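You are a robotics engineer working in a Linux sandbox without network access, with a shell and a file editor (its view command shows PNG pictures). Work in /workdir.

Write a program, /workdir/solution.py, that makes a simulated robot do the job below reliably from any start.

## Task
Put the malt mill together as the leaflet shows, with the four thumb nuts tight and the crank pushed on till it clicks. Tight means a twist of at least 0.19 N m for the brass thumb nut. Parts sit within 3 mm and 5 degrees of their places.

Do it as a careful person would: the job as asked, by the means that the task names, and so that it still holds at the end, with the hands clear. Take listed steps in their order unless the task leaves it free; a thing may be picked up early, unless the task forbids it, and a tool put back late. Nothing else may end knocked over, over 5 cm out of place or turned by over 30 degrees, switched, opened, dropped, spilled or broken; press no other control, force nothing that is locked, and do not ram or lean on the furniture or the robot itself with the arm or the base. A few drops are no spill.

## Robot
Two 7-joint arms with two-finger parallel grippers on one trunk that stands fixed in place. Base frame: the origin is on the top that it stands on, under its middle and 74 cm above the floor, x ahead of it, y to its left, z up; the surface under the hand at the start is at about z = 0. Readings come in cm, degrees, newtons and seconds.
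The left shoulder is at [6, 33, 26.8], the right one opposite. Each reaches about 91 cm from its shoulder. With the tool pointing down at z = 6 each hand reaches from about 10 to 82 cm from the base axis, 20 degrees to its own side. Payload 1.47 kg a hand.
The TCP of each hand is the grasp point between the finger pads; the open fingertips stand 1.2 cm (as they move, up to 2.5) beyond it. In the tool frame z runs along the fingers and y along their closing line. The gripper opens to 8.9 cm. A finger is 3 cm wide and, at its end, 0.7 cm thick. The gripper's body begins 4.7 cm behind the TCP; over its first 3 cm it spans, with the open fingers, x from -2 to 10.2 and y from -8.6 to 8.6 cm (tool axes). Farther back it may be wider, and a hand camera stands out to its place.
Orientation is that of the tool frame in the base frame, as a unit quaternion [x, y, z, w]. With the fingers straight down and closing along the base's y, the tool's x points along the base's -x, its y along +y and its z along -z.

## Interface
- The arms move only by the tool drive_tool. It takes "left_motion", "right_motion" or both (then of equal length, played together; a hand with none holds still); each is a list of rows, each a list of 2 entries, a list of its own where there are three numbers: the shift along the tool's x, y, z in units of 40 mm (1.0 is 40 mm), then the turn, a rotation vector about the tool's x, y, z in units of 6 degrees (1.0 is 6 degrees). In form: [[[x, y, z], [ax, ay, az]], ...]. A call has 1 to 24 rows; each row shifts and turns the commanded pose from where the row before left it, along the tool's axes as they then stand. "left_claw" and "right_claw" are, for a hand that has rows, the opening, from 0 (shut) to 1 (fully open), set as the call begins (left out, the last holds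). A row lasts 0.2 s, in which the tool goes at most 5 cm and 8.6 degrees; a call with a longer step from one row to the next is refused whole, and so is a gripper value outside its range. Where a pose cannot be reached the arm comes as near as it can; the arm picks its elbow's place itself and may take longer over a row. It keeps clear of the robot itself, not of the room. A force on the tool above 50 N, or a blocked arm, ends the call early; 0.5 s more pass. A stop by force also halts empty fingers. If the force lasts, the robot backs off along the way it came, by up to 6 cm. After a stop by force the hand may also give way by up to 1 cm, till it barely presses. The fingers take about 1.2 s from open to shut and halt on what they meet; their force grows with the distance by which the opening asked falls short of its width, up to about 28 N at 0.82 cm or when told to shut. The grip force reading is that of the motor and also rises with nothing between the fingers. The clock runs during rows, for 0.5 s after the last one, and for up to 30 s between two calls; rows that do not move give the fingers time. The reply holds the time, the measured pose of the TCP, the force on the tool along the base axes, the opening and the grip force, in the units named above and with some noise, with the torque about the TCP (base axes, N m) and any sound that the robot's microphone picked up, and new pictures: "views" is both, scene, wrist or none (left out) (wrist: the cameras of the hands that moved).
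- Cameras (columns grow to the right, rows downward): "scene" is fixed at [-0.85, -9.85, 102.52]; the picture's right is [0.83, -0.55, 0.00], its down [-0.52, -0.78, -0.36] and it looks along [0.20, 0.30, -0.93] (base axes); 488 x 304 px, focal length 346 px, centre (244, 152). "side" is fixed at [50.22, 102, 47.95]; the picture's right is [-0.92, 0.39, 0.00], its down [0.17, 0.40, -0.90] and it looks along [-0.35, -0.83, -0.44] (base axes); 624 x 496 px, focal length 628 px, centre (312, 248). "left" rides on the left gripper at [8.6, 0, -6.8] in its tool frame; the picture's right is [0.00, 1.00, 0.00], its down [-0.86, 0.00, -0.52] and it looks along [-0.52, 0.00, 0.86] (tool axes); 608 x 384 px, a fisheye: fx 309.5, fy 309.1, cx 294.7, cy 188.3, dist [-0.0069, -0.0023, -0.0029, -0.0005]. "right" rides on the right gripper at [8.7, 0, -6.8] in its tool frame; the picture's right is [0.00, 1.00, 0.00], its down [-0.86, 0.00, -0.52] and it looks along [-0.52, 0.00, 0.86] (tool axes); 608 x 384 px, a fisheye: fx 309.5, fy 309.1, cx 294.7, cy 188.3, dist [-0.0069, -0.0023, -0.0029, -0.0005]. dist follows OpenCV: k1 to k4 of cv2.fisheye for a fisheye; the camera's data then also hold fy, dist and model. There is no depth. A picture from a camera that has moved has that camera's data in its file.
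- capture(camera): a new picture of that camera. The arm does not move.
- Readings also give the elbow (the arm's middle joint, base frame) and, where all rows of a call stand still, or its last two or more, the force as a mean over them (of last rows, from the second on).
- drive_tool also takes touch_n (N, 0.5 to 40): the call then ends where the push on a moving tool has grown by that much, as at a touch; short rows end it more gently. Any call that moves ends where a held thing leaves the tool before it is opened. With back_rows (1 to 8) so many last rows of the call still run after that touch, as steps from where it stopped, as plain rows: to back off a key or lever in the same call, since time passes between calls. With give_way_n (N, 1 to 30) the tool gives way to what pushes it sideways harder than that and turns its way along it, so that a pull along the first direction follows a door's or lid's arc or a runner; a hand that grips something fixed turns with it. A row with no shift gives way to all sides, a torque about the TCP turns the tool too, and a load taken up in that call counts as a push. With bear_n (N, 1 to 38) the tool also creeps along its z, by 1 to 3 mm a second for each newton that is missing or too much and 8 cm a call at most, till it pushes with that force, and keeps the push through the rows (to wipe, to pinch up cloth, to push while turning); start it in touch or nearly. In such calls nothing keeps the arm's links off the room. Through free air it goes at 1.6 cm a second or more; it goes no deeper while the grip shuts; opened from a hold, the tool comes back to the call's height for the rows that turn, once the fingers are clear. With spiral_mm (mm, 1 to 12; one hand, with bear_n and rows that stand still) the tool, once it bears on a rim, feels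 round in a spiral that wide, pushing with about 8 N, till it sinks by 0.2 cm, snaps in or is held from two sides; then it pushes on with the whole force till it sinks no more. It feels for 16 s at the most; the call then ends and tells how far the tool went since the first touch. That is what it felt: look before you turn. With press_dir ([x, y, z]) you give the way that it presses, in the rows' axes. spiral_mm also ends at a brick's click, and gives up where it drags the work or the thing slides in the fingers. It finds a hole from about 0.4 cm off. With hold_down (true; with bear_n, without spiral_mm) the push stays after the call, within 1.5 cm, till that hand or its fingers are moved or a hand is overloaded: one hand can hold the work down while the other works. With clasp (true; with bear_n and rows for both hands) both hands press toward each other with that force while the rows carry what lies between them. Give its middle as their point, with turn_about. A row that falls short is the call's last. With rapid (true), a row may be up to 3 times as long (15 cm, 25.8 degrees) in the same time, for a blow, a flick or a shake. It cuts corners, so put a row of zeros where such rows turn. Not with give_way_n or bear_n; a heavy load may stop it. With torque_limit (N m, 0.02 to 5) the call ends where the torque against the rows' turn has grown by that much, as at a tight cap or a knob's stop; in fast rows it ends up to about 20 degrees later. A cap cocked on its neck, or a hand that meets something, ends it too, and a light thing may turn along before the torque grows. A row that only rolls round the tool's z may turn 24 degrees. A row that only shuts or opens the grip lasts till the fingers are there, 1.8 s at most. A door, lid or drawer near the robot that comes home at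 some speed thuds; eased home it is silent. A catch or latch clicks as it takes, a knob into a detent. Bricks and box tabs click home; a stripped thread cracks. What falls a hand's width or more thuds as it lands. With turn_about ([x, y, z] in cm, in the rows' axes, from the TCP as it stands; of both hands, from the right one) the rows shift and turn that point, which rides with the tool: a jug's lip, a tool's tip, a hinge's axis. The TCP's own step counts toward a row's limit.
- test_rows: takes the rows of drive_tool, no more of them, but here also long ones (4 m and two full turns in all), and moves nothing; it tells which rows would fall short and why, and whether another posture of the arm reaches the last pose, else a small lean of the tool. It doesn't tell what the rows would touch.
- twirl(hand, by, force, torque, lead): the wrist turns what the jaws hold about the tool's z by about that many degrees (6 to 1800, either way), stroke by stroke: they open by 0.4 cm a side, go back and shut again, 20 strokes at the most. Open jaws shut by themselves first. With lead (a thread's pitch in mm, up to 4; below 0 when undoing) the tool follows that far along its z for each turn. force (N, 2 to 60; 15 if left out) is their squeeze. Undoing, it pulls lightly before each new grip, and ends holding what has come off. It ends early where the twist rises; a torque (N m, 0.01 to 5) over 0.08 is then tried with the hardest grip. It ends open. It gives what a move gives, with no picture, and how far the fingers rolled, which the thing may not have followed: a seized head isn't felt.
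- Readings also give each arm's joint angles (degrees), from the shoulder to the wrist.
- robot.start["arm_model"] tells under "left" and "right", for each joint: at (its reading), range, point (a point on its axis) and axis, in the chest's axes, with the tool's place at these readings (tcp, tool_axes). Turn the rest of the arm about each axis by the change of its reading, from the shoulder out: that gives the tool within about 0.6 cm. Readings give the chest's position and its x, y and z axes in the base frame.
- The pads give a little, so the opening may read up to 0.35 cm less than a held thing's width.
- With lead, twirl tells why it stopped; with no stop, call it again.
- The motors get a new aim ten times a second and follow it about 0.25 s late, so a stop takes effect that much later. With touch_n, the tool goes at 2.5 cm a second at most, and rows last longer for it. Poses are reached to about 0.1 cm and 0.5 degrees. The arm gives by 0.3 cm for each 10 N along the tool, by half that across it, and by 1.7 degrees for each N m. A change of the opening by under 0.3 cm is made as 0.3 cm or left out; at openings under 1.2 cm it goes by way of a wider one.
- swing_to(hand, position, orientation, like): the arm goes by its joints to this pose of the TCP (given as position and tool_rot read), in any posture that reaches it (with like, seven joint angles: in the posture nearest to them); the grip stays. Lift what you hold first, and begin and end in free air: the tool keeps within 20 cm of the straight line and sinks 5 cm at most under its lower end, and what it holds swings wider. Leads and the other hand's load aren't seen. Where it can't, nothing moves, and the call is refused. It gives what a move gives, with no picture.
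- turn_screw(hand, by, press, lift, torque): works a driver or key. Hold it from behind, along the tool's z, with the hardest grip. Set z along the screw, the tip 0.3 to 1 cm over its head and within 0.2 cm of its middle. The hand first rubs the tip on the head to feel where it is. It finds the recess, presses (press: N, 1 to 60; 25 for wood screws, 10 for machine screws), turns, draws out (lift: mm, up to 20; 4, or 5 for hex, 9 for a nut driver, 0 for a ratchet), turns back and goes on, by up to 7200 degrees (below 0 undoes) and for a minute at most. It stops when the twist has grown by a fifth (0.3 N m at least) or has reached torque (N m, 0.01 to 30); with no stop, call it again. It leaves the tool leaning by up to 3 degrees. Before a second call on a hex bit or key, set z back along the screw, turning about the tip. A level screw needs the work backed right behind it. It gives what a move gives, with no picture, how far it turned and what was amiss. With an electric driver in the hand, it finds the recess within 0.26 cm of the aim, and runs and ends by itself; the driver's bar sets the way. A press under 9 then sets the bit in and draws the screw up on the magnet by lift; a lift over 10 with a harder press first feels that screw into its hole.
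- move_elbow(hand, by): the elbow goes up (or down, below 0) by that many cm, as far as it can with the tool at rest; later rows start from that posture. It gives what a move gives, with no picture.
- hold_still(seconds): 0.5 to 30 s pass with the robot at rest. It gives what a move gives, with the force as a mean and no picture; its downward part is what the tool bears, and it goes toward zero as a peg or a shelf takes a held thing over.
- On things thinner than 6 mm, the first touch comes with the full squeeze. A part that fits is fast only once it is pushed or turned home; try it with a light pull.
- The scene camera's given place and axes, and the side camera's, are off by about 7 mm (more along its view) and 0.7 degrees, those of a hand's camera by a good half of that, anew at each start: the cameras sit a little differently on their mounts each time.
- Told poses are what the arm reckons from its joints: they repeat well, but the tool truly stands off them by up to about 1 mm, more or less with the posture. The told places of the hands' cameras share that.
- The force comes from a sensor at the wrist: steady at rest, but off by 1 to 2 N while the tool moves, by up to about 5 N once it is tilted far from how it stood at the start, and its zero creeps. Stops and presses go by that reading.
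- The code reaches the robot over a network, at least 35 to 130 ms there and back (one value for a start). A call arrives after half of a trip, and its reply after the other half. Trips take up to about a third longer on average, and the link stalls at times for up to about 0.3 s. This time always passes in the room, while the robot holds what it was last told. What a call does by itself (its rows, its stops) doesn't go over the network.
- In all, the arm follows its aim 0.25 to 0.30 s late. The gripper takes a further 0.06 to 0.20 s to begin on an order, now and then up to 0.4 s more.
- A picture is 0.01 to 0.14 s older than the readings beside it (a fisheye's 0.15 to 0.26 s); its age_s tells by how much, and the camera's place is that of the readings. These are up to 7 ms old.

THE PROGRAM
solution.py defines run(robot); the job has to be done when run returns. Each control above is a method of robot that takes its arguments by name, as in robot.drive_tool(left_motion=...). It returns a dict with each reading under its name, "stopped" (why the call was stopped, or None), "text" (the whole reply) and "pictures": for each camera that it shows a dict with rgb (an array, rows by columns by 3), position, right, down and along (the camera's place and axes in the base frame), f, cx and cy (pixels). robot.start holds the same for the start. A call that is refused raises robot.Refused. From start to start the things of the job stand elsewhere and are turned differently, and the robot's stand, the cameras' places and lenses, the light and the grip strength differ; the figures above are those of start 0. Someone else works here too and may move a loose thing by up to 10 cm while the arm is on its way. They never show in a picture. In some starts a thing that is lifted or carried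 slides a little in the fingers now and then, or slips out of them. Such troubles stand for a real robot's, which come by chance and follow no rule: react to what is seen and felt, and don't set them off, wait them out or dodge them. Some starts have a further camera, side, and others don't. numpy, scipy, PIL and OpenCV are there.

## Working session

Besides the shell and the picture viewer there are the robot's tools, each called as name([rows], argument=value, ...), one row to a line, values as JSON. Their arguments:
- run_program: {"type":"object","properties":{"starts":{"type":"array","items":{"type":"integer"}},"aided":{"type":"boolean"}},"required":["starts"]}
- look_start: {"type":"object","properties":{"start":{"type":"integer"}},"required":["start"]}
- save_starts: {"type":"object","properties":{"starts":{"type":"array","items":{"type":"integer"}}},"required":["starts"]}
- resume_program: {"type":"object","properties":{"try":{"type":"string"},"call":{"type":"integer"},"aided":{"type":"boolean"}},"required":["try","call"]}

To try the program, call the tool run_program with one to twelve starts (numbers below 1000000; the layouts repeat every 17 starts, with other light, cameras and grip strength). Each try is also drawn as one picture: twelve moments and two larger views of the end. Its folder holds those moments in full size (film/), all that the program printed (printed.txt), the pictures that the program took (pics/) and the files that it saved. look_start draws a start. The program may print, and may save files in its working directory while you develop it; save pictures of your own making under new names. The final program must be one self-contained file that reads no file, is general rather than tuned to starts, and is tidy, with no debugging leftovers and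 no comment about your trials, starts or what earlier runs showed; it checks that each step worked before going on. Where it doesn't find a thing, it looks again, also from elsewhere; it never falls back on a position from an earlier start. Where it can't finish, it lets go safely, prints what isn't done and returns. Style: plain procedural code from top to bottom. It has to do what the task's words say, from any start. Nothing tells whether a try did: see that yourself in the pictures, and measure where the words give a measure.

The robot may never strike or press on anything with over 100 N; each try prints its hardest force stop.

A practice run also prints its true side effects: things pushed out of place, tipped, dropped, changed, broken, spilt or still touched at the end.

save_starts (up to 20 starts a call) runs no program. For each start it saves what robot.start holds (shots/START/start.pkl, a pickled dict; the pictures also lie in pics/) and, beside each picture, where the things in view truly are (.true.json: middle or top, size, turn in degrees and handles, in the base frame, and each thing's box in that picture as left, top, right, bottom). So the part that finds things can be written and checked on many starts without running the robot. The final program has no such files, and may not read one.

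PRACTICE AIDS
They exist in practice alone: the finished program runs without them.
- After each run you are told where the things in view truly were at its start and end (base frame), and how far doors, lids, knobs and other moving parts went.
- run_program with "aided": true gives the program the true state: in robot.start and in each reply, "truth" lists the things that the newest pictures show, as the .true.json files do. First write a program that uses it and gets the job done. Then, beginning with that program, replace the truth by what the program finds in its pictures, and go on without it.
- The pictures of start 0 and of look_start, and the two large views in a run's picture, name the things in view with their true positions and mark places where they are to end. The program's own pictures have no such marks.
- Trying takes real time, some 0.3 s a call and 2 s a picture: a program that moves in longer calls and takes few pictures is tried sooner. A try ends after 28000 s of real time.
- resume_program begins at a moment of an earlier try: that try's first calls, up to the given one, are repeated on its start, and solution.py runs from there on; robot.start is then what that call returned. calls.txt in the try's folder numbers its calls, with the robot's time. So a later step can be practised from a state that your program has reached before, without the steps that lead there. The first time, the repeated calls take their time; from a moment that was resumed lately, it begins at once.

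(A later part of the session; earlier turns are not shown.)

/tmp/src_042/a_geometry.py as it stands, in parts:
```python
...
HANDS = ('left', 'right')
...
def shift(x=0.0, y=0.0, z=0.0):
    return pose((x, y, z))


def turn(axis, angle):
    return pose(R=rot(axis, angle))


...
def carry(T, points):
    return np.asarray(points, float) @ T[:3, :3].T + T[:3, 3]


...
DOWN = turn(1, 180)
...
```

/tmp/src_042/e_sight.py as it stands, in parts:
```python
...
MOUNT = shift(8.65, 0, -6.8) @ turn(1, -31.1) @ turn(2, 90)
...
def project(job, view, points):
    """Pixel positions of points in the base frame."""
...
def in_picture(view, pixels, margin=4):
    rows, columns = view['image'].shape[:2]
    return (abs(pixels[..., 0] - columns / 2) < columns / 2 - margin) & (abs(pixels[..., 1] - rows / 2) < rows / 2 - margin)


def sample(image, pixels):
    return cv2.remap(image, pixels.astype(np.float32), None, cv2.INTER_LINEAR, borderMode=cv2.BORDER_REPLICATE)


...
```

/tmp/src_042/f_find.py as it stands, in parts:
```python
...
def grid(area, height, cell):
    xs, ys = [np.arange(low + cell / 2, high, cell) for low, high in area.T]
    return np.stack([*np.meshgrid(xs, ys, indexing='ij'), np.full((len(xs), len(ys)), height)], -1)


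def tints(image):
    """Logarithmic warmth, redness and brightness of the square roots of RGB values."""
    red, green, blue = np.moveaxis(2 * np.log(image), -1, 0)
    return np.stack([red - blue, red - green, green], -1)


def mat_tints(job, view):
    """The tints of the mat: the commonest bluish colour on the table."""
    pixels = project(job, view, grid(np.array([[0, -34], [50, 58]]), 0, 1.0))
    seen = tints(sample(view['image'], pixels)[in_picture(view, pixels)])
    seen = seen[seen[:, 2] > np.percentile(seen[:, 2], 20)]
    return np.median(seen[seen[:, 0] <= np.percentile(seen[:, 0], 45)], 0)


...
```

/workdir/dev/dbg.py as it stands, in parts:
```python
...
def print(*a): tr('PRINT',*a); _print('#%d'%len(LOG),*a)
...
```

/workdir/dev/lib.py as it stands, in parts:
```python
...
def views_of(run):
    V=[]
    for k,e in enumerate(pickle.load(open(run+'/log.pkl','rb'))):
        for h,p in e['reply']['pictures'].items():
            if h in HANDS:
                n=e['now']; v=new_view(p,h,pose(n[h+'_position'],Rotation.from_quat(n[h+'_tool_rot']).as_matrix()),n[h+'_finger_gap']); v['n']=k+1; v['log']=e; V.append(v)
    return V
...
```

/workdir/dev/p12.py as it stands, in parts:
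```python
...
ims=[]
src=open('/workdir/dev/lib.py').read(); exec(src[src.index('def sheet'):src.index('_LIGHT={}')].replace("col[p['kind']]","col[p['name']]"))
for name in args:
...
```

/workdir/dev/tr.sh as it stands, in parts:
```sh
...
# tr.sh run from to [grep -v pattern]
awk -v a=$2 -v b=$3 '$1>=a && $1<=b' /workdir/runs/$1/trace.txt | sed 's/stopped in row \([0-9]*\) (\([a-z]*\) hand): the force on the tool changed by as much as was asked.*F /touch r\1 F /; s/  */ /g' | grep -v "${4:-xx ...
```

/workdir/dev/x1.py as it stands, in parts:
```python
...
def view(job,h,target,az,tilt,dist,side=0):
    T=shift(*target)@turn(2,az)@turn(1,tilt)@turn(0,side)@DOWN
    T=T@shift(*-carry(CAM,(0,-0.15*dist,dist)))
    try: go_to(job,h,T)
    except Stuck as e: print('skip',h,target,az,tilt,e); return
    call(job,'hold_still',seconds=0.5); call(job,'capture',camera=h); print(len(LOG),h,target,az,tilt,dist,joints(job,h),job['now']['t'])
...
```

```bash
cd /workdir; for s in runs/042_start*; do echo "$s"; awk '/STEP mount_crank/{f=1} f&&/inserted|Mishap|snap|sank|hold /' $s/trace.txt | sed 's/  */ /g' | cut -c1-120; awk '/STEP mount_crank/{f=1} f&&/ load /{if($5+0>m)m=$5+0; v=$4; gsub(/\[/,"",v); if(v+0>m)m=v+0} END{print "  max push",m}' $s/trace.txt; done; grep -h "inserted" runs/042_start*/trace.txt | wc -l; grep -h "STOP" runs/042_start*/trace.txt | sed 's/.*STOP //; s/row [0-9]*//; s/(left hand)\|(right hand)//; s/F \[.*//' | cut -c1-80 | sort | uniq -c
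```

```text
runs/042_start286
  max push 
runs/042_start287
 672 1182 inserted [ 0.14 -0.05 -0.02 -0.15 0.25 0.01] F [-0.7 0.5 -1. ] T [-0.12, 0.07, 0.03]
 678 1199 hold left [-2.6 2.8 19.5] [-0.62 7.75 4.29] 1.5s
 694 1212 text: heard: snap
  max push 20.05
runs/042_start288
 605 1136 inserted [-0.03 -0.02 -0.03 0.05 0.11 0.27] F [ 2.06 1.11 -0.91] T [-0.07, -0.12, 0.02]
 609 1147 hold left [ 3. -0.1 15.8] [-3.55 8.14 4.56] 0.7s
 626 1160 text: heard: snap
  max push 22.07
runs/042_start289
 531 1037 inserted [ 0.15 -0. 0.06 -0.29 -0.05 0.2 ] F [ 1.63 0.49 -0.8 ] T [0.0, 0.04, 0.03]
 537 1051 hold left [-5.3 1.7 18.5] [-2.45 7.63 4.91] 1.1s
 553 1064 text: heard: snap
  max push 20.03
runs/042_start290
 544 1008 inserted [ 0.1 0.02 -0.04 -0.04 -0.29 0.06] F [ 1.27 0.67 -1.4 ] T [-0.03, -0.03, -0.01]
 548 1019 hold left [ 1.7 0.2 19.6] [-3.66 8.08 4.47] 0.8s
 564 1032 text: heard: snap
  max push 19.87
runs/042_start291
 573 1039 PRINT Mishap: the crank is not where it was
 599 1084 inserted [ 0.27 0.06 -0.05 0.09 -0.14 0.25] F [ 0.74 0.95 -0.4 ] T [-0.12, 0.06, 0.0]
 603 1095 hold left [-4. 0.6 16.8] [-2.41 7.65 4.83] 1.0s
 620 1108 text: heard: snap
  max push 20.68
runs/042_start292
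 730 1464 inserted [ 0.15 -0.01 0.02 0.05 -0.18 0.11] F [ 0.24 0.21 -0.3 ] T [-0.12, -0.18, -0.01]
 735 1477 hold left [-3.2 3.3 16.1] [-2.49 7.76 4.93] 0.9s
 751 1491 text: heard: snap
  max push 20.01
runs/042_start293
 527 986 inserted [-0.03 0.02 -0.09 0.06 -0.28 0.09] F [1.49 0.17 0.5 ] T [-0.09, 0.09, 0.16]
 533 1000 hold left [-4.2 1.4 19.1] [-2.36 7.68 4.89] 1.1s
 549 1013 text: heard: snap
  max push 18.95
runs/042_start294
 554 1052 inserted [ 0.16 -0.08 -0.04 -0.04 0.3 0.69] F [ 4.42 0.45 -1.9 ] T [0.17, 0.02, 0.24]
 559 1065 hold left [-4.6 1.8 18.1] [-2.36 7.65 4.92] 0.8s
 575 1078 text: heard: snap
  max push 18.94
runs/042_start295
 565 1076 inserted [ 0.19 0.07 -0.05 -0.04 -0.18 0.14] F [ 1.74 0.62 -0.3 ] T [-0.02, -0.03, 0.06]
 572 1095 hold left [-2.9 6.6 20.6] [-2.37 -7.71 4.91] 1.5s
 588 1109 text: heard: snap
  max push 20.78
runs/042_start296
 573 1053 inserted [ 0.11 0.04 -0. 0.03 0.17 0.07] F [3.02 0.79 0.1 ] T [-0.16, -0.02, 0.16]
 577 1065 hold left [-4.4 -0.1 18. ] [-3.59 7.66 4.91] 1.7s
 592 1077 text: heard: snap
  max push 19.47
runs/042_start297
 759 1444 inserted [ 0.12 0.03 0.08 0.03 0.19 -0.28] F [ 3.98 1.55 -0.11] T [-0.04, 0.14, 0.21]
 763 1454 hold left [-3.4 -1. 21. ] [-9.57 4.95 3.97] 0.4s
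 779 1468 text: heard: snap
  max push 20.23
141
      3 stopped : the held thing left the tool; the commanded pose is now the measured o
     22 stopped in  : it sank and bears again, or is held from two sides; the commanded 
    135 stopped in  : the force on the tool changed by as much as was asked; the command
      4 stopped in  : the held thing left the tool; the commanded pose is now the measur
     52 stopped in  : the torque grew by the amount asked; the commanded pose is now the
```

```bash
cd /workdir; cat > /tmp/q.py <<'E'
exec(open('/workdir/dev/lib.py').read())
V=views_of('/workdir/runs/042_start293')[:1]; v=V[0]; job={'mount':{h:MOUNT for h in HANDS}}
G=grid(np.array([[0,-34],[50,58]]),0,1.0)
for target in ((58,72,1),(58,66,1),(50,72,1),(-6,72,1),(26,74,1),(-6,-40,1),(58,-40,1),(26,-40,1),(58,20,1)):
    n=[]
    for yaw in range(0,360,45):
      for tilt in (-10,0,15):
        for d in (21,27):
            v['tool']=shift(*target)@turn(2,yaw)@turn(1,tilt)@DOWN@shift(*-carry(MOUNT,(0,-0.15*d,d)))
            n.append(in_picture(v,project(job,v,G)).sum())
    print(target,min(n),(np.array(n)<3).mean())
print(np.__version__)
try: print(np.percentile(np.zeros(0),20))
except Exception as e: print(repr(e))
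E
python3 /tmp/q.py
```

```text
(58, 72, 1) 0 0.14583333333333334
(58, 66, 1) 0 0.10416666666666667
(50, 72, 1) 0 0.08333333333333333
(-6, 72, 1) 0 0.16666666666666666
(26, 74, 1) 0 0.125
(-6, -40, 1) 0 0.041666666666666664
(58, -40, 1) 0 0.0625
(26, -40, 1) 246 0.0
(58, 20, 1) 167 0.0
2.3.5
IndexError('index -1 is out of bounds for axis 0 with size 0')
```

```bash
cd /workdir; cat dev/mk.sh; ls src; grep -n "mat_tints" -n src/*.py; cat /tmp/q.py
```

```text
#!/bin/bash
# mk.sh extra.py... -> solution.py = src/*.py + extras
cd /workdir; cat src/*.py "$@" > solution.py; python3 -c "compile(open('solution.py').read(),'s','exec')"
a_geometry.py
b_parts.py
c_arm.py
d_motion.py
e_sight.py
f_find.py
g_handle.py
h_build.py
src/f_find.py:65:def mat_tints(job, view):
src/f_find.py:74:    warm, red, bright = np.moveaxis(tints(image) - mat_tints(job, view), -1, 0)
exec(open('/workdir/dev/lib.py').read())
V=views_of('/workdir/runs/042_start293')[:1]; v=V[0]; job={'mount':{h:MOUNT for h in HANDS}}
G=grid(np.array([[0,-34],[50,58]]),0,1.0)
for target in ((58,72,1),(58,66,1),(50,72,1),(-6,72,1),(26,74,1),(-6,-40,1),(58,-40,1),(26,-40,1),(58,20,1)):
    n=[]
    for yaw in range(0,360,45):
      for tilt in (-10,0,15):
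        for d in (21,27):
            v['tool']=shift(*target)@turn(2,yaw)@turn(1,tilt)@DOWN@shift(*-carry(MOUNT,(0,-0.15*d,d)))
            n.append(in_picture(v,project(job,v,G)).sum())
    print(target,min(n),(np.array(n)<3).mean())
print(np.__version__)
try: print(np.percentile(np.zeros(0),20))
except Exception as e: print(repr(e))
```

```bash
cd /workdir; cat src/f_find.py
```

```text
# ---------------------------------------------------------------- finding the parts
# Pictures are mapped onto a level grid at the height of a part's top. There the part is a flat
# pattern of edges and colours, which is tried at every place and yaw.

CELL = 0.25
TABLE = np.array([[-12.0, -34.0], [66.0, 72.0]])


def spots(xs, ys, colour):
    return [(x, y, colour) for x in xs for y in ys]


def pattern(height, period, edges, colours):
    """The top height, the yaw after which the pattern repeats, and its edges and coloured spots."""
    return {'height': height, 'period': period, 'edges': np.concatenate(edges), 'colours': colours}


def flat(*corners):
    return np.concatenate([line((*a, 0), (*b, 0), step=0.7) for a, b in zip(corners, corners[1:])])


BEAM_OUTLINE = [rectangle(both(0.8), both(6.2), 0, 0.7)] + [ring((0, s * STUD_Y, 0), 2, 0.36, 4) for s in SIDES]
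BEAM_SPOTS = ((-0.3, 0.3), (-5.7, -3.9, -2.7, 0, 2.7, 3.9, 5.7))
PATTERNS = {
    'leaflet': pattern(0, 360, [flat((0, -21), (0, 21))] + [flat((0, 21 * s), (1.5, 21 * s)) for s in SIDES],
                       spots([1], range(-20, 21, 2), 'paper') + spots([-1], range(-20, 21, 2), 'mat')
                       + spots([0.3, 0.6, 0.9], (-23, -22, 22, 23), 'mat')),
    'frame': pattern(PLATE_TOP, 180, [rectangle(both(0.8, s * PLATE_X), both(6.2), 0, 0.7) for s in SIDES],
                     spots((-6, 6), range(-4, 5), 'grey') + spots((-3, 0, 3), (-2, 0, 2), 'wood')),
    'cradle': pattern(2.3, 180, [rectangle(both(0.5, s * 5.9), both(6), 0, 0.7) for s in SIDES],
                      spots((-5.9, 5.9), (-5, -2, -1, 0, 1, 2, 5), 'wood')
                      + spots((-3, 0, 3), [0], 'wood') + spots((-8, 8), (-1, 1), 'mat')),
    'drive': pattern(2.2, 360, [rectangle(both(5), both(1.5), 0, 0.7), rectangle((-8.8, -5), both(0.5), 0, 0.7),
                                rectangle((5, SHAFT_END), both(0.5), 0, 0.5)],
                     spots((-8, -3, 3, 9.3, 9.6, 9.9, 10.2, 10.5, 10.8), [0], 'grey')),
    'idler': pattern(2.2, 180, [rectangle(both(5), both(1.5), 0, 0.7)] + [rectangle(both(1.9, 6.9 * s), both(0.5), 0, 0.7) for s in SIDES],
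                     spots((-8, -3, 0, 3, 8), [0], 'grey') + spots((-10.2, 10.2), [0], 'mat')),
    'hopper': pattern(10, 180, [rectangle(both(8.4), both(6.3), 0, 0.7)], spots((-6, -3, 0, 3, 6), (-4.5, 4.5), 'grey')),
    'crank': pattern(1.3, 360, [rectangle((0, 2.4), both(1.2), 0, 0.5), flat((1.6, 1.2), (1.6, 8.4)), flat((2.3, 1.2), (2.3, 6.2)),
                                rectangle((2.3, 9.2), both(1.2, CRANK_THROW), 0, 0.7)],
                     spots((3, 4.4, 5.8, 7.2, 8.6), (6.9, 7.9), 'red')
                     + spots((0.6, 1.8), (-0.5, 0.5), 'black') + spots([2], (2, 3.5, 5), 'black')),
    'block': pattern(2.2, 180, BEAM_OUTLINE, spots(*BEAM_SPOTS, 'brass')),
    'bar': pattern(1.6, 180, BEAM_OUTLINE, spots(*BEAM_SPOTS, 'black') + spots((-3.5, 3.5), (-4, 0, 4), 'mat')),
    'nut': pattern(1.7, 1, [ring((0, 0, 0), 2, 1.27, 20), ring((0, 0, 0), 2, 0.31, 4)],
                   spots((-0.6, 0.6), (-0.6, 0.6), 'brass') + spots((-0.85, 0.85), [0], 'brass') + spots((-2, 2), (-2, 2), 'mat')),
}


def ramp(value, low, high):
    return np.clip((value - low) / (high - low), 0, 1)


def grid(area, height, cell):
    xs, ys = [np.arange(low + cell / 2, high, cell) for low, high in area.T]
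    return np.stack([*np.meshgrid(xs, ys, indexing='ij'), np.full((len(xs), len(ys)), height)], -1)


def tints(image):
    """Logarithmic warmth, redness and brightness of the square roots of RGB values."""
    red, green, blue = np.moveaxis(2 * np.log(image), -1, 0)
    return np.stack([red - blue, red - green, green], -1)


def mat_tints(job, view):
    """The tints of the mat: the commonest bluish colour on the table."""
    pixels = project(job, view, grid(np.array([[0, -34], [50, 58]]), 0, 1.0))
    seen = tints(sample(view['image'], pixels)[in_picture(view, pixels)])
    seen = seen[seen[:, 2] > np.percentile(seen[:, 2], 20)]
    return np.median(seen[seen[:, 0] <= np.percentile(seen[:, 0], 45)], 0)


def colours_of(job, view, image):
    warm, red, bright = np.moveaxis(tints(image) - mat_tints(job, view), -1, 0)
    plain, dark = 1 - ramp(red, 0.65, 0.9), ramp(-bright, 0.25, 0.6) * (1 - ramp(warm, 0.55, 0.75))
    sheen = ramp(warm, 0.1, 0.17) * (1 - ramp(warm, 0.28, 0.4)) * (1 - ramp(bright, 0.45, 0.7))
    return {'mat': (1 - ramp(warm, 0.1, 0.22)) * ramp(bright, -1.1, -0.7), 'red': ramp(red, 0.6, 0.9),
            'brass': np.maximum(ramp(warm, 0.6, 0.95), ramp(warm, 0.2, 0.35) * ramp(bright, 0.45, 0.7)) * plain,
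            'wood': ramp(warm, 0.45, 0.65) * plain, 'black': np.maximum(dark, sheen),
            'grey': ramp(warm, 0.08, 0.18) * (1 - ramp(warm, 0.45, 0.6)), 'paper': ramp(warm, 0.15, 0.28) * ramp(bright, 0, 0.2)}


def level_maps(job, views, area, height):
    """Edge and colour maps of a level, averaged over the pictures in which each cell is in sight."""
    points, sums, count = grid(area, height, CELL), {}, 0
    coarse = points[2::4, 2::4]
    for view in views:
        pixels = project(job, view, points)
        eye = camera_of(job, view)[:3, 3]
        clear = ~hidden(screens(job, view), eye, coarse.reshape(-1, 3) - (0, 0, 0.2)).reshape(coarse.shape[:2])
        weight = in_picture(view, pixels) * cv2.resize(clear.astype(np.float32), points.shape[1::-1])
        weight = (weight * ((eye[2] - height) / norm(points - eye)) ** 3).astype(np.float32)
        image = sample(view['image'], pixels)
        for name, layer in [*enumerate(edge_maps(image, view['grain'])), *colours_of(job, view, image).items()]:
            sums[name] = sums.get(name, 0) + weight * layer
        count = count + weight
    return {name: (layer / (count + 0.05)).astype(np.float32) for name, layer in sums.items()}


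def candidates(job, views, kind, count):
    """The poses on the mat at which a kind of part fits the pictures best."""
    plan = PATTERNS[kind]
    pad = int(norm(plan['edges'][:, :2]).max() / CELL) + 12
    maps = level_maps(job, views, TABLE + np.array([[-1], [1]]) * pad * CELL, plan['height'])
    rows, columns = np.array(maps[0].shape) - 2 * pad

    def mean_of(points, names):
        cells = np.round(points / CELL).astype(int) + pad
        return sum(maps[name][r:r + rows, c:c + columns] for (r, c), name in zip(cells, names)) / len(names)

    yaws = np.arange(-12, 12.1, 1) if kind == 'leaflet' else np.arange(0, plan['period'], 3)
    best, best_yaw = np.zeros((rows, columns)), np.zeros((rows, columns))
    for yaw in yaws:
        R = rot(2, yaw)[:2, :2]
        normals = np.degrees(np.arctan2(plan['edges'][:, 4], plan['edges'][:, 3])) + yaw + 90
        edges = mean_of(plan['edges'][:, :2] @ R.T, np.round(normals * BINS / 180).astype(int) % BINS)
        colours = mean_of(np.array([spot[:2] for spot in plan['colours']]) @ R.T, [spot[2] for spot in plan['colours']])
        score = edges * (colours + 0.1)
        best_yaw[score > best] = yaw
        best = np.maximum(best, score)
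    found, height = [], plan['height'] if kind in ROLLERS else SHAPES[kind]['rest']
    for _ in range(count):
        r, c = np.unravel_index(best.argmax(), best.shape)
        found.append((best[r, c], shift(*(TABLE[0] + (np.array([r, c]) + 0.5) * CELL), height) @ turn(2, best_yaw[r, c])))
        best[max(r - 7, 0):r + 8, max(c - 7, 0):c + 8] = 0
    return found


LYING, DROPPED, PROPPED = (0.5, 0.5, 0.04, 0.15, 0.15, 3), (0.5, 0.5, 0.25, 2, 2, 4), (0.7, 0.7, 0.5, 7, 7, 5)
LIFTS = (0, 0.9, 1.9)
TUMBLES = np.random.default_rng(0).uniform(-1, 1, (12000, 6)) * (2, 2, 1.5, 22, 22, 15)


def belief(job, views, part):
    """How well a part matches the pictures that show it, the near ones counting most."""
    scores, counts = np.array([match(job, view, part) for view in views]).T
    weights = counts / np.array([norm(camera_of(job, view)[:3, 3] - place_in(view, part)[:3, 3]) for view in views]) ** 2
    return scores @ weights / (weights.sum() + 1e-9)


def overlaps(job, part):
    """Whether a part would lie inside something else."""
    balls = SHAPES[part['kind']]['balls']
    others = [solids_of(other) for other in job['parts'] if other is not part and not other.get('lost') and not other.get('hand')
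              and not (other['kind'] == 'cradle' and part['kind'] in ROLLERS)]
    return (distance_to(np.concatenate([ROOM[3:]] + others), carry(part['pose'], balls[:, :3])) < 0.4 * balls[:, 3:]).any()


def find(job, views, kind):
    """Look for the lost parts of a kind in these pictures."""
    missing = [part for part in job['parts'] if part['kind'] == kind and part.get('lost')]
    rated, trial = [], missing[0]
    last_seen = trial['pose']
    found = [(score, T) for score, T in candidates(job, views, kind, 40) if not overlaps(job, {'kind': kind, 'pose': T})]
    for score, T in found[:3 + 4 * len(missing)]:
        if score > max(0.15, 0.4 * found[0][0]):
            trial.update(pose=T, lost=False)
            refine(job, views, [(trial, (0.5, 0.5, 0.5, 1, 1, 3) if kind in ROLLERS else LYING)], blurs=(2.5, 1.5, 1.0))
            rated.append((score, belief(job, views, trial), trial['pose']))
    trial.update(pose=last_seen, lost=True)
    for score, fit, T in sorted(rated, key=lambda rating: -rating[0] * rating[1]):
        if missing and fit > (0.3 if kind in FIXTURES else 0.5) and not overlaps(job, {'kind': kind, 'pose': T}):
            missing.pop(0).update(pose=T, lost=False)


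def exposure(job, views, part):
    """How fully these pictures show a part (0 to 1): neither hidden by other things nor cut off by their borders."""
    seen = sum(len(outline(job, view, part, screens(job, view))[0]) for view in views)
    in_sight = sum(len(outline(job, view, part, solids_of(part))[0]) for view in views)
    return seen / max(in_sight, 0.25 * len(views) * len(SHAPES[part['kind']]['edges']))


def guesses(job, views, part, area, lift):
    """(score, pose) for each yaw of a part that lies as it does now, at a height above the mat; its known twins are passed over."""
    own, colours = SHAPES[part['kind']], {spot[2] for spot in PATTERNS[part['name']]['colours']} - {'mat'}
    balls = own['balls'][:, :3]
    height = balls[-1, 2] + own['rest'] + lift
    cells = grid(area, height, CELL)[level_maps(job, views, area, height)[PATTERNS[part['name']]['colours'][0][2]] > 0.4]
    cells = cells[(distance_to(things(job), cells).min(1) > 0) & (cells[:, 1] < job['mat end'] + 3 + height)]
    twins = obstacles(dict(job, room=POSTS[:0], parts=[other for other in job['parts'] if other['name'] == part['name']]))
    eye = camera_of(job, views[0])[:3, 3]
    cells = cells[~hidden(twins, eye, eye + (cells - eye) * eye[2] / (eye[2] - height), -0.4)]
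    if lift and part['kind'] not in ROLLERS:
        cells = cells[distance_to(things(job), cells * (1, 1, 0) + (0, 0, lift / 2)).min(1) < norm(balls - balls[-1]).max() + 1]
    cells = np.random.default_rng(0).permutation(cells)[:1500]
    if not len(cells):
        return []
    painted = [np.max([layer for name, layer in colours_of(job, view, view['image']).items() if name in colours], 0).astype(np.float32)
               for view in views]
    middle, rated = np.median(cells, 0), []
    offsets = (cells - middle)[:, None]
    for yaw in range(0, 1 if part['kind'] in ('nut', 'overturned nut') else 360, 10 if part['name'] == 'nut' else 5):
        part['pose'] = shift(*middle) @ turn(2, yaw) @ shift(*-balls[-1])
        inside = carry(part['pose'], balls[::len(balls) // 16 + 1]) + offsets
        colour = np.mean([sample(paint, project(job, view, inside)).mean(1) for view, paint in zip(views, painted)], 0)
        likely, scores = colour >= 0.6 * colour.max(), 0
        for view in views:
            points, _, normals = outline(job, view, part, solids_of(part))
            some = slice(None, None, len(points) // 120 + 1)
            scores = scores + edge_scores(job, view, points[some] + offsets[likely], normals[some]) * (colour[likely] + 0.3)
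        rated.append((scores.max(), shift(*offsets[likely][scores.argmax(), 0]) @ part['pose']))
    return rated


def identify(job, views, part, area):
    """Look for a lost part in an area, whichever way up it lies; gives the match, and leaves the part in its likeliest pose.

    Near other things it is also looked for above the mat, since it may lie on them or lean against them."""
    name = part['name']
    fits = [(0, name, part['pose'])]
    for part['kind'], lift in itertools.product([name] + [kind for kind in FALLEN if FALLEN[kind][0] == name], LIFTS):
        rated = sorted(guesses(job, views, part, area, lift), key=lambda guess: -guess[0])
        for rank in range(4):
            if not rated:
                break
            T = rated[0][1]
            part.update(pose=T, lost=False)
            for view in views if name in ('hopper', 'crank') and lift == LIFTS[1] and rank < 2 else ():
                search(job, view, part, PROPPED, TUMBLES)
            refine(job, views, [(part, PROPPED if lift else DROPPED)])
            credit = ramp(exposure(job, views, part), 0.2, 0.6) * (not overlaps(job, part)) * (0.95 if lift else 1)
            fits.append((credit * belief(job, views, part), part['kind'], part['pose']))
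            part['lost'] = True
            rated = [guess for guess in rated if apart(guess[1], T)[1] > 25]
    score, part['kind'], part['pose'] = max(fits, key=lambda fit: fit[0])
    return score


def label_side(job, views, frame):
    """Which long face of the base bears the red label: below zero for -y, above for +y, zero if no picture tells."""
    xs = np.repeat(np.arange(-7.75, 8, 0.5), 4)
    vote = 0
    for view, side in itertools.product(views, SIDES):
        points = carry(frame['pose'], np.c_[xs, np.full(len(xs), 7.55 * side), np.resize((0.5, 0.8, 1.1, 1.4), len(xs))])
        eye, pixels = camera_of(job, view)[:3, 3], project(job, view, points)
        seen = in_picture(view, pixels) & ~hidden(screens(job, view), eye, points)
        middle, flanks = seen & (abs(xs) < 3.6), seen & (abs(xs) > 4.8)
        sight = eye - points.mean(0)
        pixels_per_cm = side * unit(sight) @ frame['pose'][:3, 1] * view['picture']['f'] / norm(sight)
        if middle.sum() > 30 and flanks.sum() > 15 and pixels_per_cm > 0.8 and match(job, view, frame)[0] > 0.5:
            redness = tints(sample(view['image'], pixels[None]))[0] @ (-1, 2, 0)
            vote += side * pixels_per_cm * np.sign(np.median(redness[middle]) - np.median(redness[flanks]) - 0.09)
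    return vote


def mat_end(job, views):
    """The y at which the mat ends and the neighbouring work place begins."""
    area = np.array([[0.0, 52], [56, 72]])
    share = np.percentile(level_maps(job, views, area, 0)['mat'], 75, axis=0)
    return area[0, 1] + CELL * (share > 0.5).sum()


# ---------------------------------------------------------------- looking around

OVERVIEW = {'right': [((30, -10, 0), (180, 135, 225)), ((12, 8, 0), (90, 45, 135)), ((42, 8, 0), (0, -45, 45))],
            'left': [((32, 30, 0), (180, 225, 135)), ((38, 48, 0), (270, 315, 0)), ((14, 50, 0), (270, 225, 315))]}
SEARCH_SPOTS = combinations((10, 26, 42), np.arange(-24, 57, 16))
SHOVES = combinations(np.arange(-11, 11.1, 0.5), np.arange(-11, 11.1, 0.5), [0], [0], [0], np.arange(-40, 41, 4))

# How high a part can stand, and where things may stand before they have been seen.
TALLEST = {'hopper': 17, 'frame': 15, 'block': 12.5, 'bar': 12.5}
UNSEEN = np.array([box((-5, 99), (-28, 199), (0, 16)),
                   hull([(x, y, z) for x, z in ((42, 0), (55, 28), (70, 28), (70, 0)) for y in (-15, 56)])])


def in_plain_sight(job, T, point):
    """Whether the camera of a tool at this pose sees a point well past all that is known."""
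    return not hidden(things(job), (T @ MOUNT)[:3, 3], point[None], -0.6)[0]


def pictures_of(job, hand, aims, distances, tilts=(20, 5), plain=False):
    """Pictures from above of those (target, yaws) aims that an arm can reach; the first distance and tilt are preferred."""
    park(job, OTHER[hand])
    views = []
    for target, yaws in aims:
        choices = [(shift(*target) @ turn(2, yaw) @ turn(1, tilt) @ DOWN @ shift(*-carry(MOUNT, (0, -0.15 * distance, distance))),
                    0.3 * abs(tilt - tilts[0]) + abs(distance - distances[0])) for yaw in yaws for tilt in tilts for distance in distances]
        try:
            go_to_any(job, hand, [(T, penalty) for T, penalty in choices if not plain or in_plain_sight(job, T, target)])
        except Stuck:
            continue
        views.append(look(job, hand))
    return views


def pictures_of_frame(job, hand, tilts):
    """Pictures of the frame from both of its long sides."""
    T = job['frame']['pose']
    aims = [(carry(T, (0, 4 * side, 6)), yaw_of(T) - 90 * side + np.array([0, -30, 30])) for side in SIDES]
    return pictures_of(job, hand, aims, (27, 33), tilts)


def lost_parts(job):
    return [part for part in job['parts'] if part.get('lost') and part['kind'] not in FIXTURES]


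def lowest(job, hand):
    """The height of the lowest point of a tool."""
    balls = tool_balls(job, hand)
    return (carry(tool(job, hand), balls[:, :3])[:, 2] - balls[:, 3]).min()


def pictures_of_spot(job, spot, sides, distances, tilts):
    """Pictures of a spot from these sides, in plain sight if that can be. The tools keep above whatever is lost."""
    room, views = job['room'], []
    hands = sorted(HANDS, key=lambda hand: abs(norm(SHOULDER[hand][:2] - spot[:2]) - 35))
    height = max([TALLEST.get(part['name'], 3) for part in lost_parts(job)], default=3)
    for hand in HANDS:
        above = shift(z=height + 3 - lowest(job, hand)) @ tool(job, hand)
        if lowest(job, hand) < height + 2 and follow(hand, joints(job, hand), above) is not None:
            glide(job, hand, above)
        height = min(height, lowest(job, hand) - 2)
    job['room'] = np.array([*room, box(both(99), both(199), (-9, height))])
    try:
        for side in sides:
            for plain, hand in itertools.product((True, False), hands):
                taken = pictures_of(job, hand, [(spot, side + np.arange(0, 180, 45))], distances, tilts, plain)
                views += taken
                if taken:
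                    break
    finally:
        job['room'] = room
    return views


def lose(part):
    """Note that a part has to be looked for."""
    part.update(kind=part['name'], hand=None, lost=True)


def review(job, view):
    """Note as lost each lying part that a picture ought to show well and does not."""
    for part in lying_parts(job, None):
        near = norm(camera_of(job, view)[:3, 3] - part['pose'][:3, 3]) < 48
        if part['kind'] not in FIXTURES and near and exposure(job, [view], part) > 0.7:
            before = part['pose']
            refine(job, [view], [(part, LYING)])
            if match(job, view, part)[0] < 0.3:
                lose(part)
            part['pose'] = before


def recognise(job, view, part, spot):
    """Whether a lost part is seen near a spot in a picture, and again in close pictures from two sides."""
    if part is job['frame']:
        part['lost'] = False
        return search(job, view, part, LYING, SHOVES) > 0.55
    if identify(job, [view], part, spot + np.array([[-16], [16]])) < (0.4 if part['name'] == 'hopper' else 0.45):
        return False
    middle, reach = carry(part['pose'], SHAPES[part['kind']]['balls'][:, :3].mean(0)), 3 if part['name'] == 'nut' else 12
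    close = pictures_of_spot(job, middle, (0, 180), (30, 36) if part['name'] == 'hopper' else (21, 27, 33), (-10, 0, 15))
    close = [view for view in close if in_plain_sight(job, view['tool'], middle)] or close
    enough = 0.63 if part['name'] == 'bar' else 0.56
    return bool(close) and identify(job, close, part, middle[:2] + np.array([[-reach], [reach]])) > enough


def seek(job, place=None):
    """Look over a place, and look for lost parts: twice where the first was last seen, then outwards over the whole mat."""
    def wanted():
        return [part for part in lost_parts(job) if part['searches'] < 2]

    last = wanted()[0]['pose'][:2, 3] if wanted() else place
    if last is None:
        return
    for k, spot in enumerate([last, last, *sorted(SEARCH_SPOTS, key=lambda spot: norm(spot - last))]):
        for view in pictures_of_spot(job, np.r_[spot, 0], [180 * k], (34, 42), (20, 5)):
            review(job, view)
            for part in wanted():
                before = part['pose']
                if recognise(job, view, part, spot):
                    part.update(lost=False, spread=LYING if part is job['frame'] else DROPPED)
                else:
                    part.update(lost=True, kind=part['name'], pose=before)
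        if not wanted():
            return
    for part in wanted():
        part['searches'] += 1


def survey(job):
    """Find all parts and the frame's label side, and learn how the hand cameras sit on their mounts."""
    frame = job['frame']
    views = pictures_of(job, 'right', OVERVIEW['right'], [44]) + pictures_of(job, 'left', OVERVIEW['left'], [44])
    if not views:
        raise Stuck('the arms cannot look at the mat')
    job['mount'] = {hand: MOUNT for hand in HANDS}
    frame.update(pose=candidates(job, views, 'frame', 1)[0][1], lost=False)
    views += pictures_of_frame(job, 'left', (0, 10)) + pictures_of_frame(job, 'right', (0, 10))
    refine(job, views, [(frame, LYING)], (0.3, 0.3, 0.3, 0.4, 0.4, 0.4), blurs=(5, 4, 3, 2, 1.2))
    if belief(job, views, frame) < 0.5:
        frame['lost'] = True
        raise Stuck('the frame is not clearly seen')
    for kind in dict.fromkeys(part['kind'] for part in job['parts'] if part.get('lost')):
        find(job, views, kind)
    found = [part for part in job['parts'] if not part.get('lost')]
    refine(job, views, [(part, LYING) for part in found if part['kind'] not in FIXTURES],
           (0.2, 0.2, 0.2, 0.3, 0.3, 0.3), blurs=(1.5, 1, 0.8))
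    vote = label_side(job, views, frame)
    for hand in HANDS:
        vote = vote or label_side(job, pictures_of_frame(job, hand, (-15, -5)), frame)
    if not vote:
        raise Stuck("the frame's label is not seen")
    frame['pose'] = frame['pose'] @ turn(2, 180 * (vote > 0))
    job['mat end'] = mat_end(job, views)
    leaflet_found = any(part['kind'] == 'leaflet' for part in found)
    job['room'] = np.array([*ROOM, box((-99, 99), (job['mat end'] + 3, 199), (0, 10.5)), *UNSEEN[1 + leaflet_found:]])
    seek(job)
```

```bash
cd /workdir; python3 - <<'E'
p='src/f_find.py'
s=open(p).read()
old='''    seen = tints(sample(view['image'], pixels)[in_picture(view, pixels)])
    seen = seen[seen[:, 2] > np.percentile(seen[:, 2], 20)]
'''
new='''    inside = in_picture(view, pixels)
    seen = tints(sample(view['image'], pixels)[inside] if inside.sum() > 50 else view['image'][::8, ::8].reshape(-1, 3))
    seen = seen[seen[:, 2] >= np.percentile(seen[:, 2], 20)]
'''
assert old in s
s=s.replace(old,new)
s=s.replace('''"""The tints of the mat: the commonest bluish colour on the table."""''','''"""The tints of the mat: the commonest bluish colour on the table, or in the picture if it shows little of the table."""''')
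open(p,'w').write(s)
E
grep -n "'image'" src/*.py | head -20; cat dev/lib.py | head -40
cat > /tmp/q.py <<'E'
exec(open('/workdir/dev/lib.py').read())
V=views_of('/workdir/runs/042_start293')[:1]; v=V[0]; job={'mount':{h:MOUNT for h in HANDS}}
print(v['image'].shape, v['image'].dtype, v['image'].min(), v['image'].max(), mat_tints(job,v))
G=grid(np.array([[0,-34],[50,58]]),0,1.0)
for target in ((58,72,1),(-6,72,1),(-6,-40,1),(58,20,1)):
    n=[];r=[]
    for yaw in range(0,360,45):
      for tilt in (-10,0,15):
        for d in (21,27):
            v['tool']=shift(*target)@turn(2,yaw)@turn(1,tilt)@DOWN@shift(*-carry(MOUNT,(0,-0.15*d,d)))
            n.append(in_picture(v,project(job,v,G)).sum()); r.append(mat_tints(job,v))
    print(target,min(n),np.isfinite(r).all())
E
python3 /tmp/q.py
```

```text
src/e_sight.py:11:    return {'picture': picture, 'image': image, 'grain': float(np.percentile(slope, 30)) + 0.005, 'hand': hand, 'tool': T, 'gap': gap}
src/e_sight.py:33:    rows, columns = view['image'].shape[:2]
src/e_sight.py:81:    before, middle, after = [sample(view['image'], line_of + k * tangent) for k in (-1.3, 0, 1.3)]
src/e_sight.py:165:                                  for layer in edge_maps(view['image'], view['grain'])])
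src/f_find.py:69:    seen = tints(sample(view['image'], pixels)[inside] if inside.sum() > 50 else view['image'][::8, ::8].reshape(-1, 3))
src/f_find.py:94:        image = sample(view['image'], pixels)
src/f_find.py:189:    painted = [np.max([layer for name, layer in colours_of(job, view, view['image']).items() if name in colours], 0).astype(np.float32)
src/f_find.py:242:            redness = tints(sample(view['image'], pixels[None]))[0] @ (-1, 2, 0)
import glob,pickle,sys,time,json
for f in sorted(glob.glob('/workdir/src/*.py')): exec(compile(open(f).read(),f,'exec'))
np.set_printoptions(precision=3,suppress=True,linewidth=170)
def views_of(run):
    V=[]
    for k,e in enumerate(pickle.load(open(run+'/log.pkl','rb'))):
        for h,p in e['reply']['pictures'].items():
            if h in HANDS:
                n=e['now']; v=new_view(p,h,pose(n[h+'_position'],Rotation.from_quat(n[h+'_tool_rot']).as_matrix()),n[h+'_finger_gap']); v['n']=k+1; v['log']=e; V.append(v)
    return V
def truth_parts(things):
    out=[]
    for t in things:
        T=shift(*t['centre'][:2])@turn(2,t['yaw']); n=t['name']
        if 'frame' in n: out.append(dict(kind='frame',pose=T))
        elif 'bearing block' in n: out.append(dict(kind='block',pose=T))
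        elif 'bearing bar' in n: out.append(dict(kind='bar',pose=T))
        elif 'thumb nut' in n: out.append(dict(kind='nut',pose=T))
        elif 'hopper' in n: out.append(dict(kind='hopper',pose=T))
        elif 'cradle' in n: out.append(dict(kind='cradle',pose=T))
        elif 'idler' in n: out.append(dict(kind='idler',pose=T@turn(2,90)@shift(z=2.2)))
        elif 'drive roller' in n: out.append(dict(kind='drive',pose=T@turn(2,90)@shift(-1.2,0,2.2)))
        elif 'crank' in n: out.append(dict(kind='crank',pose=T@shift(-3.7,4.6,1.2)@turn(2,-90)))
        elif 'leaflet' in n: out.append(dict(kind='leaflet',pose=T@turn(2,90)@shift(-9.65)))
    return out
def truth_of(s): return truth_parts(pickle.load(open('/workdir/dev/truth.pkl','rb'))[s%17])
def survey_run(s): return glob.glob(f'/workdir/runs/0[01][09]_start{s}')[0]
def overlay(job,view,parts=None,s=2,crop=None,gamma=0.7):
    im=cv2.resize(view['picture']['rgb'][...,::-1],None,fx=s,fy=s,interpolation=cv2.INTER_CUBIC); im=(255*(im/255.)**gamma).astype(np.uint8)
    S=screens(job,view); al=[]
    for part in parts or [p for p in job['parts'] if not p.get('on') and p.get('hand') in (None,view['hand'])]:
        _,px,n=outline(job,view,part,S)
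        if len(px)<2: continue
        o,c=edges_near(view,px,n,3); q=(c*np.exp(-0.5*o**2)).max(1); al.append(px)
        for p,g in zip(px,q): cv2.circle(im,tuple(np.round(((p+0.5)*s-0.5)*16).astype(int)),14,(0,255,0) if g>0.4 else (0,0,255),-1,cv2.LINE_AA,4)
    if crop and al:
        al=np.concatenate(al); a=((al.min(0)-crop)*s).clip(0).astype(int); b=((al.max(0)+crop)*s).astype(int); im=im[a[1]:b[1],a[0]:b[0]]
    return im[::-1,::-1].copy()
def sheet(ims,n,name='/workdir/v/a.png'):
    h=max(i.shape[0] for i in ims); w=max(i.shape[1] for i in ims); R=(len(ims)+n-1)//n
(384, 608, 3) float32 2.8284268 15.310744 [-0.272 -0.151  4.434]
(58, 72, 1) 0 True
(-6, 72, 1) 0 True
(-6, -40, 1) 0 True
(58, 20, 1) 167 True
```

```bash
cd /workdir; dev/mk.sh; python3 dev/lint.py; wc -l solution.py; grep -n -i "debug\|pickle\|open(\|truth\|start [0-9]\|trial run" solution.py | head; cp solution.py /tmp/final_043.py; rm -rf /tmp/src_043; cp -r src /tmp/src_043; sed -n 1,30p solution.py
```

```text
unused ['run'] twice []
long lines Counter({130: 44}) 2039
2038 solution.py
"""Assemble the malt mill. Lengths are in cm, angles in degrees, poses are 4 x 4 matrices."""
import itertools

import cv2
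import numpy as np
from scipy.spatial import ConvexHull
from scipy.spatial.transform import Rotation

HANDS = ('left', 'right')
OTHER = {'left': 'right', 'right': 'left'}


class Stuck(Exception):
    """A step that cannot be carried on with as it stands."""


# ---------------------------------------------------------------- poses

def rot(axis, angle):
    """Rotation matrices about the x, y or z axis (0, 1, 2), for one angle or an array of them."""
    angle = np.radians(np.asarray(angle, float))
    j, k = (axis + 1) % 3, (axis + 2) % 3
    R = np.zeros(angle.shape + (3, 3))
    R[..., axis, axis] = 1
    R[..., j, j] = R[..., k, k] = np.cos(angle)
    R[..., k, j] = np.sin(angle)
    R[..., j, k] = -R[..., k, j]
    return R
```

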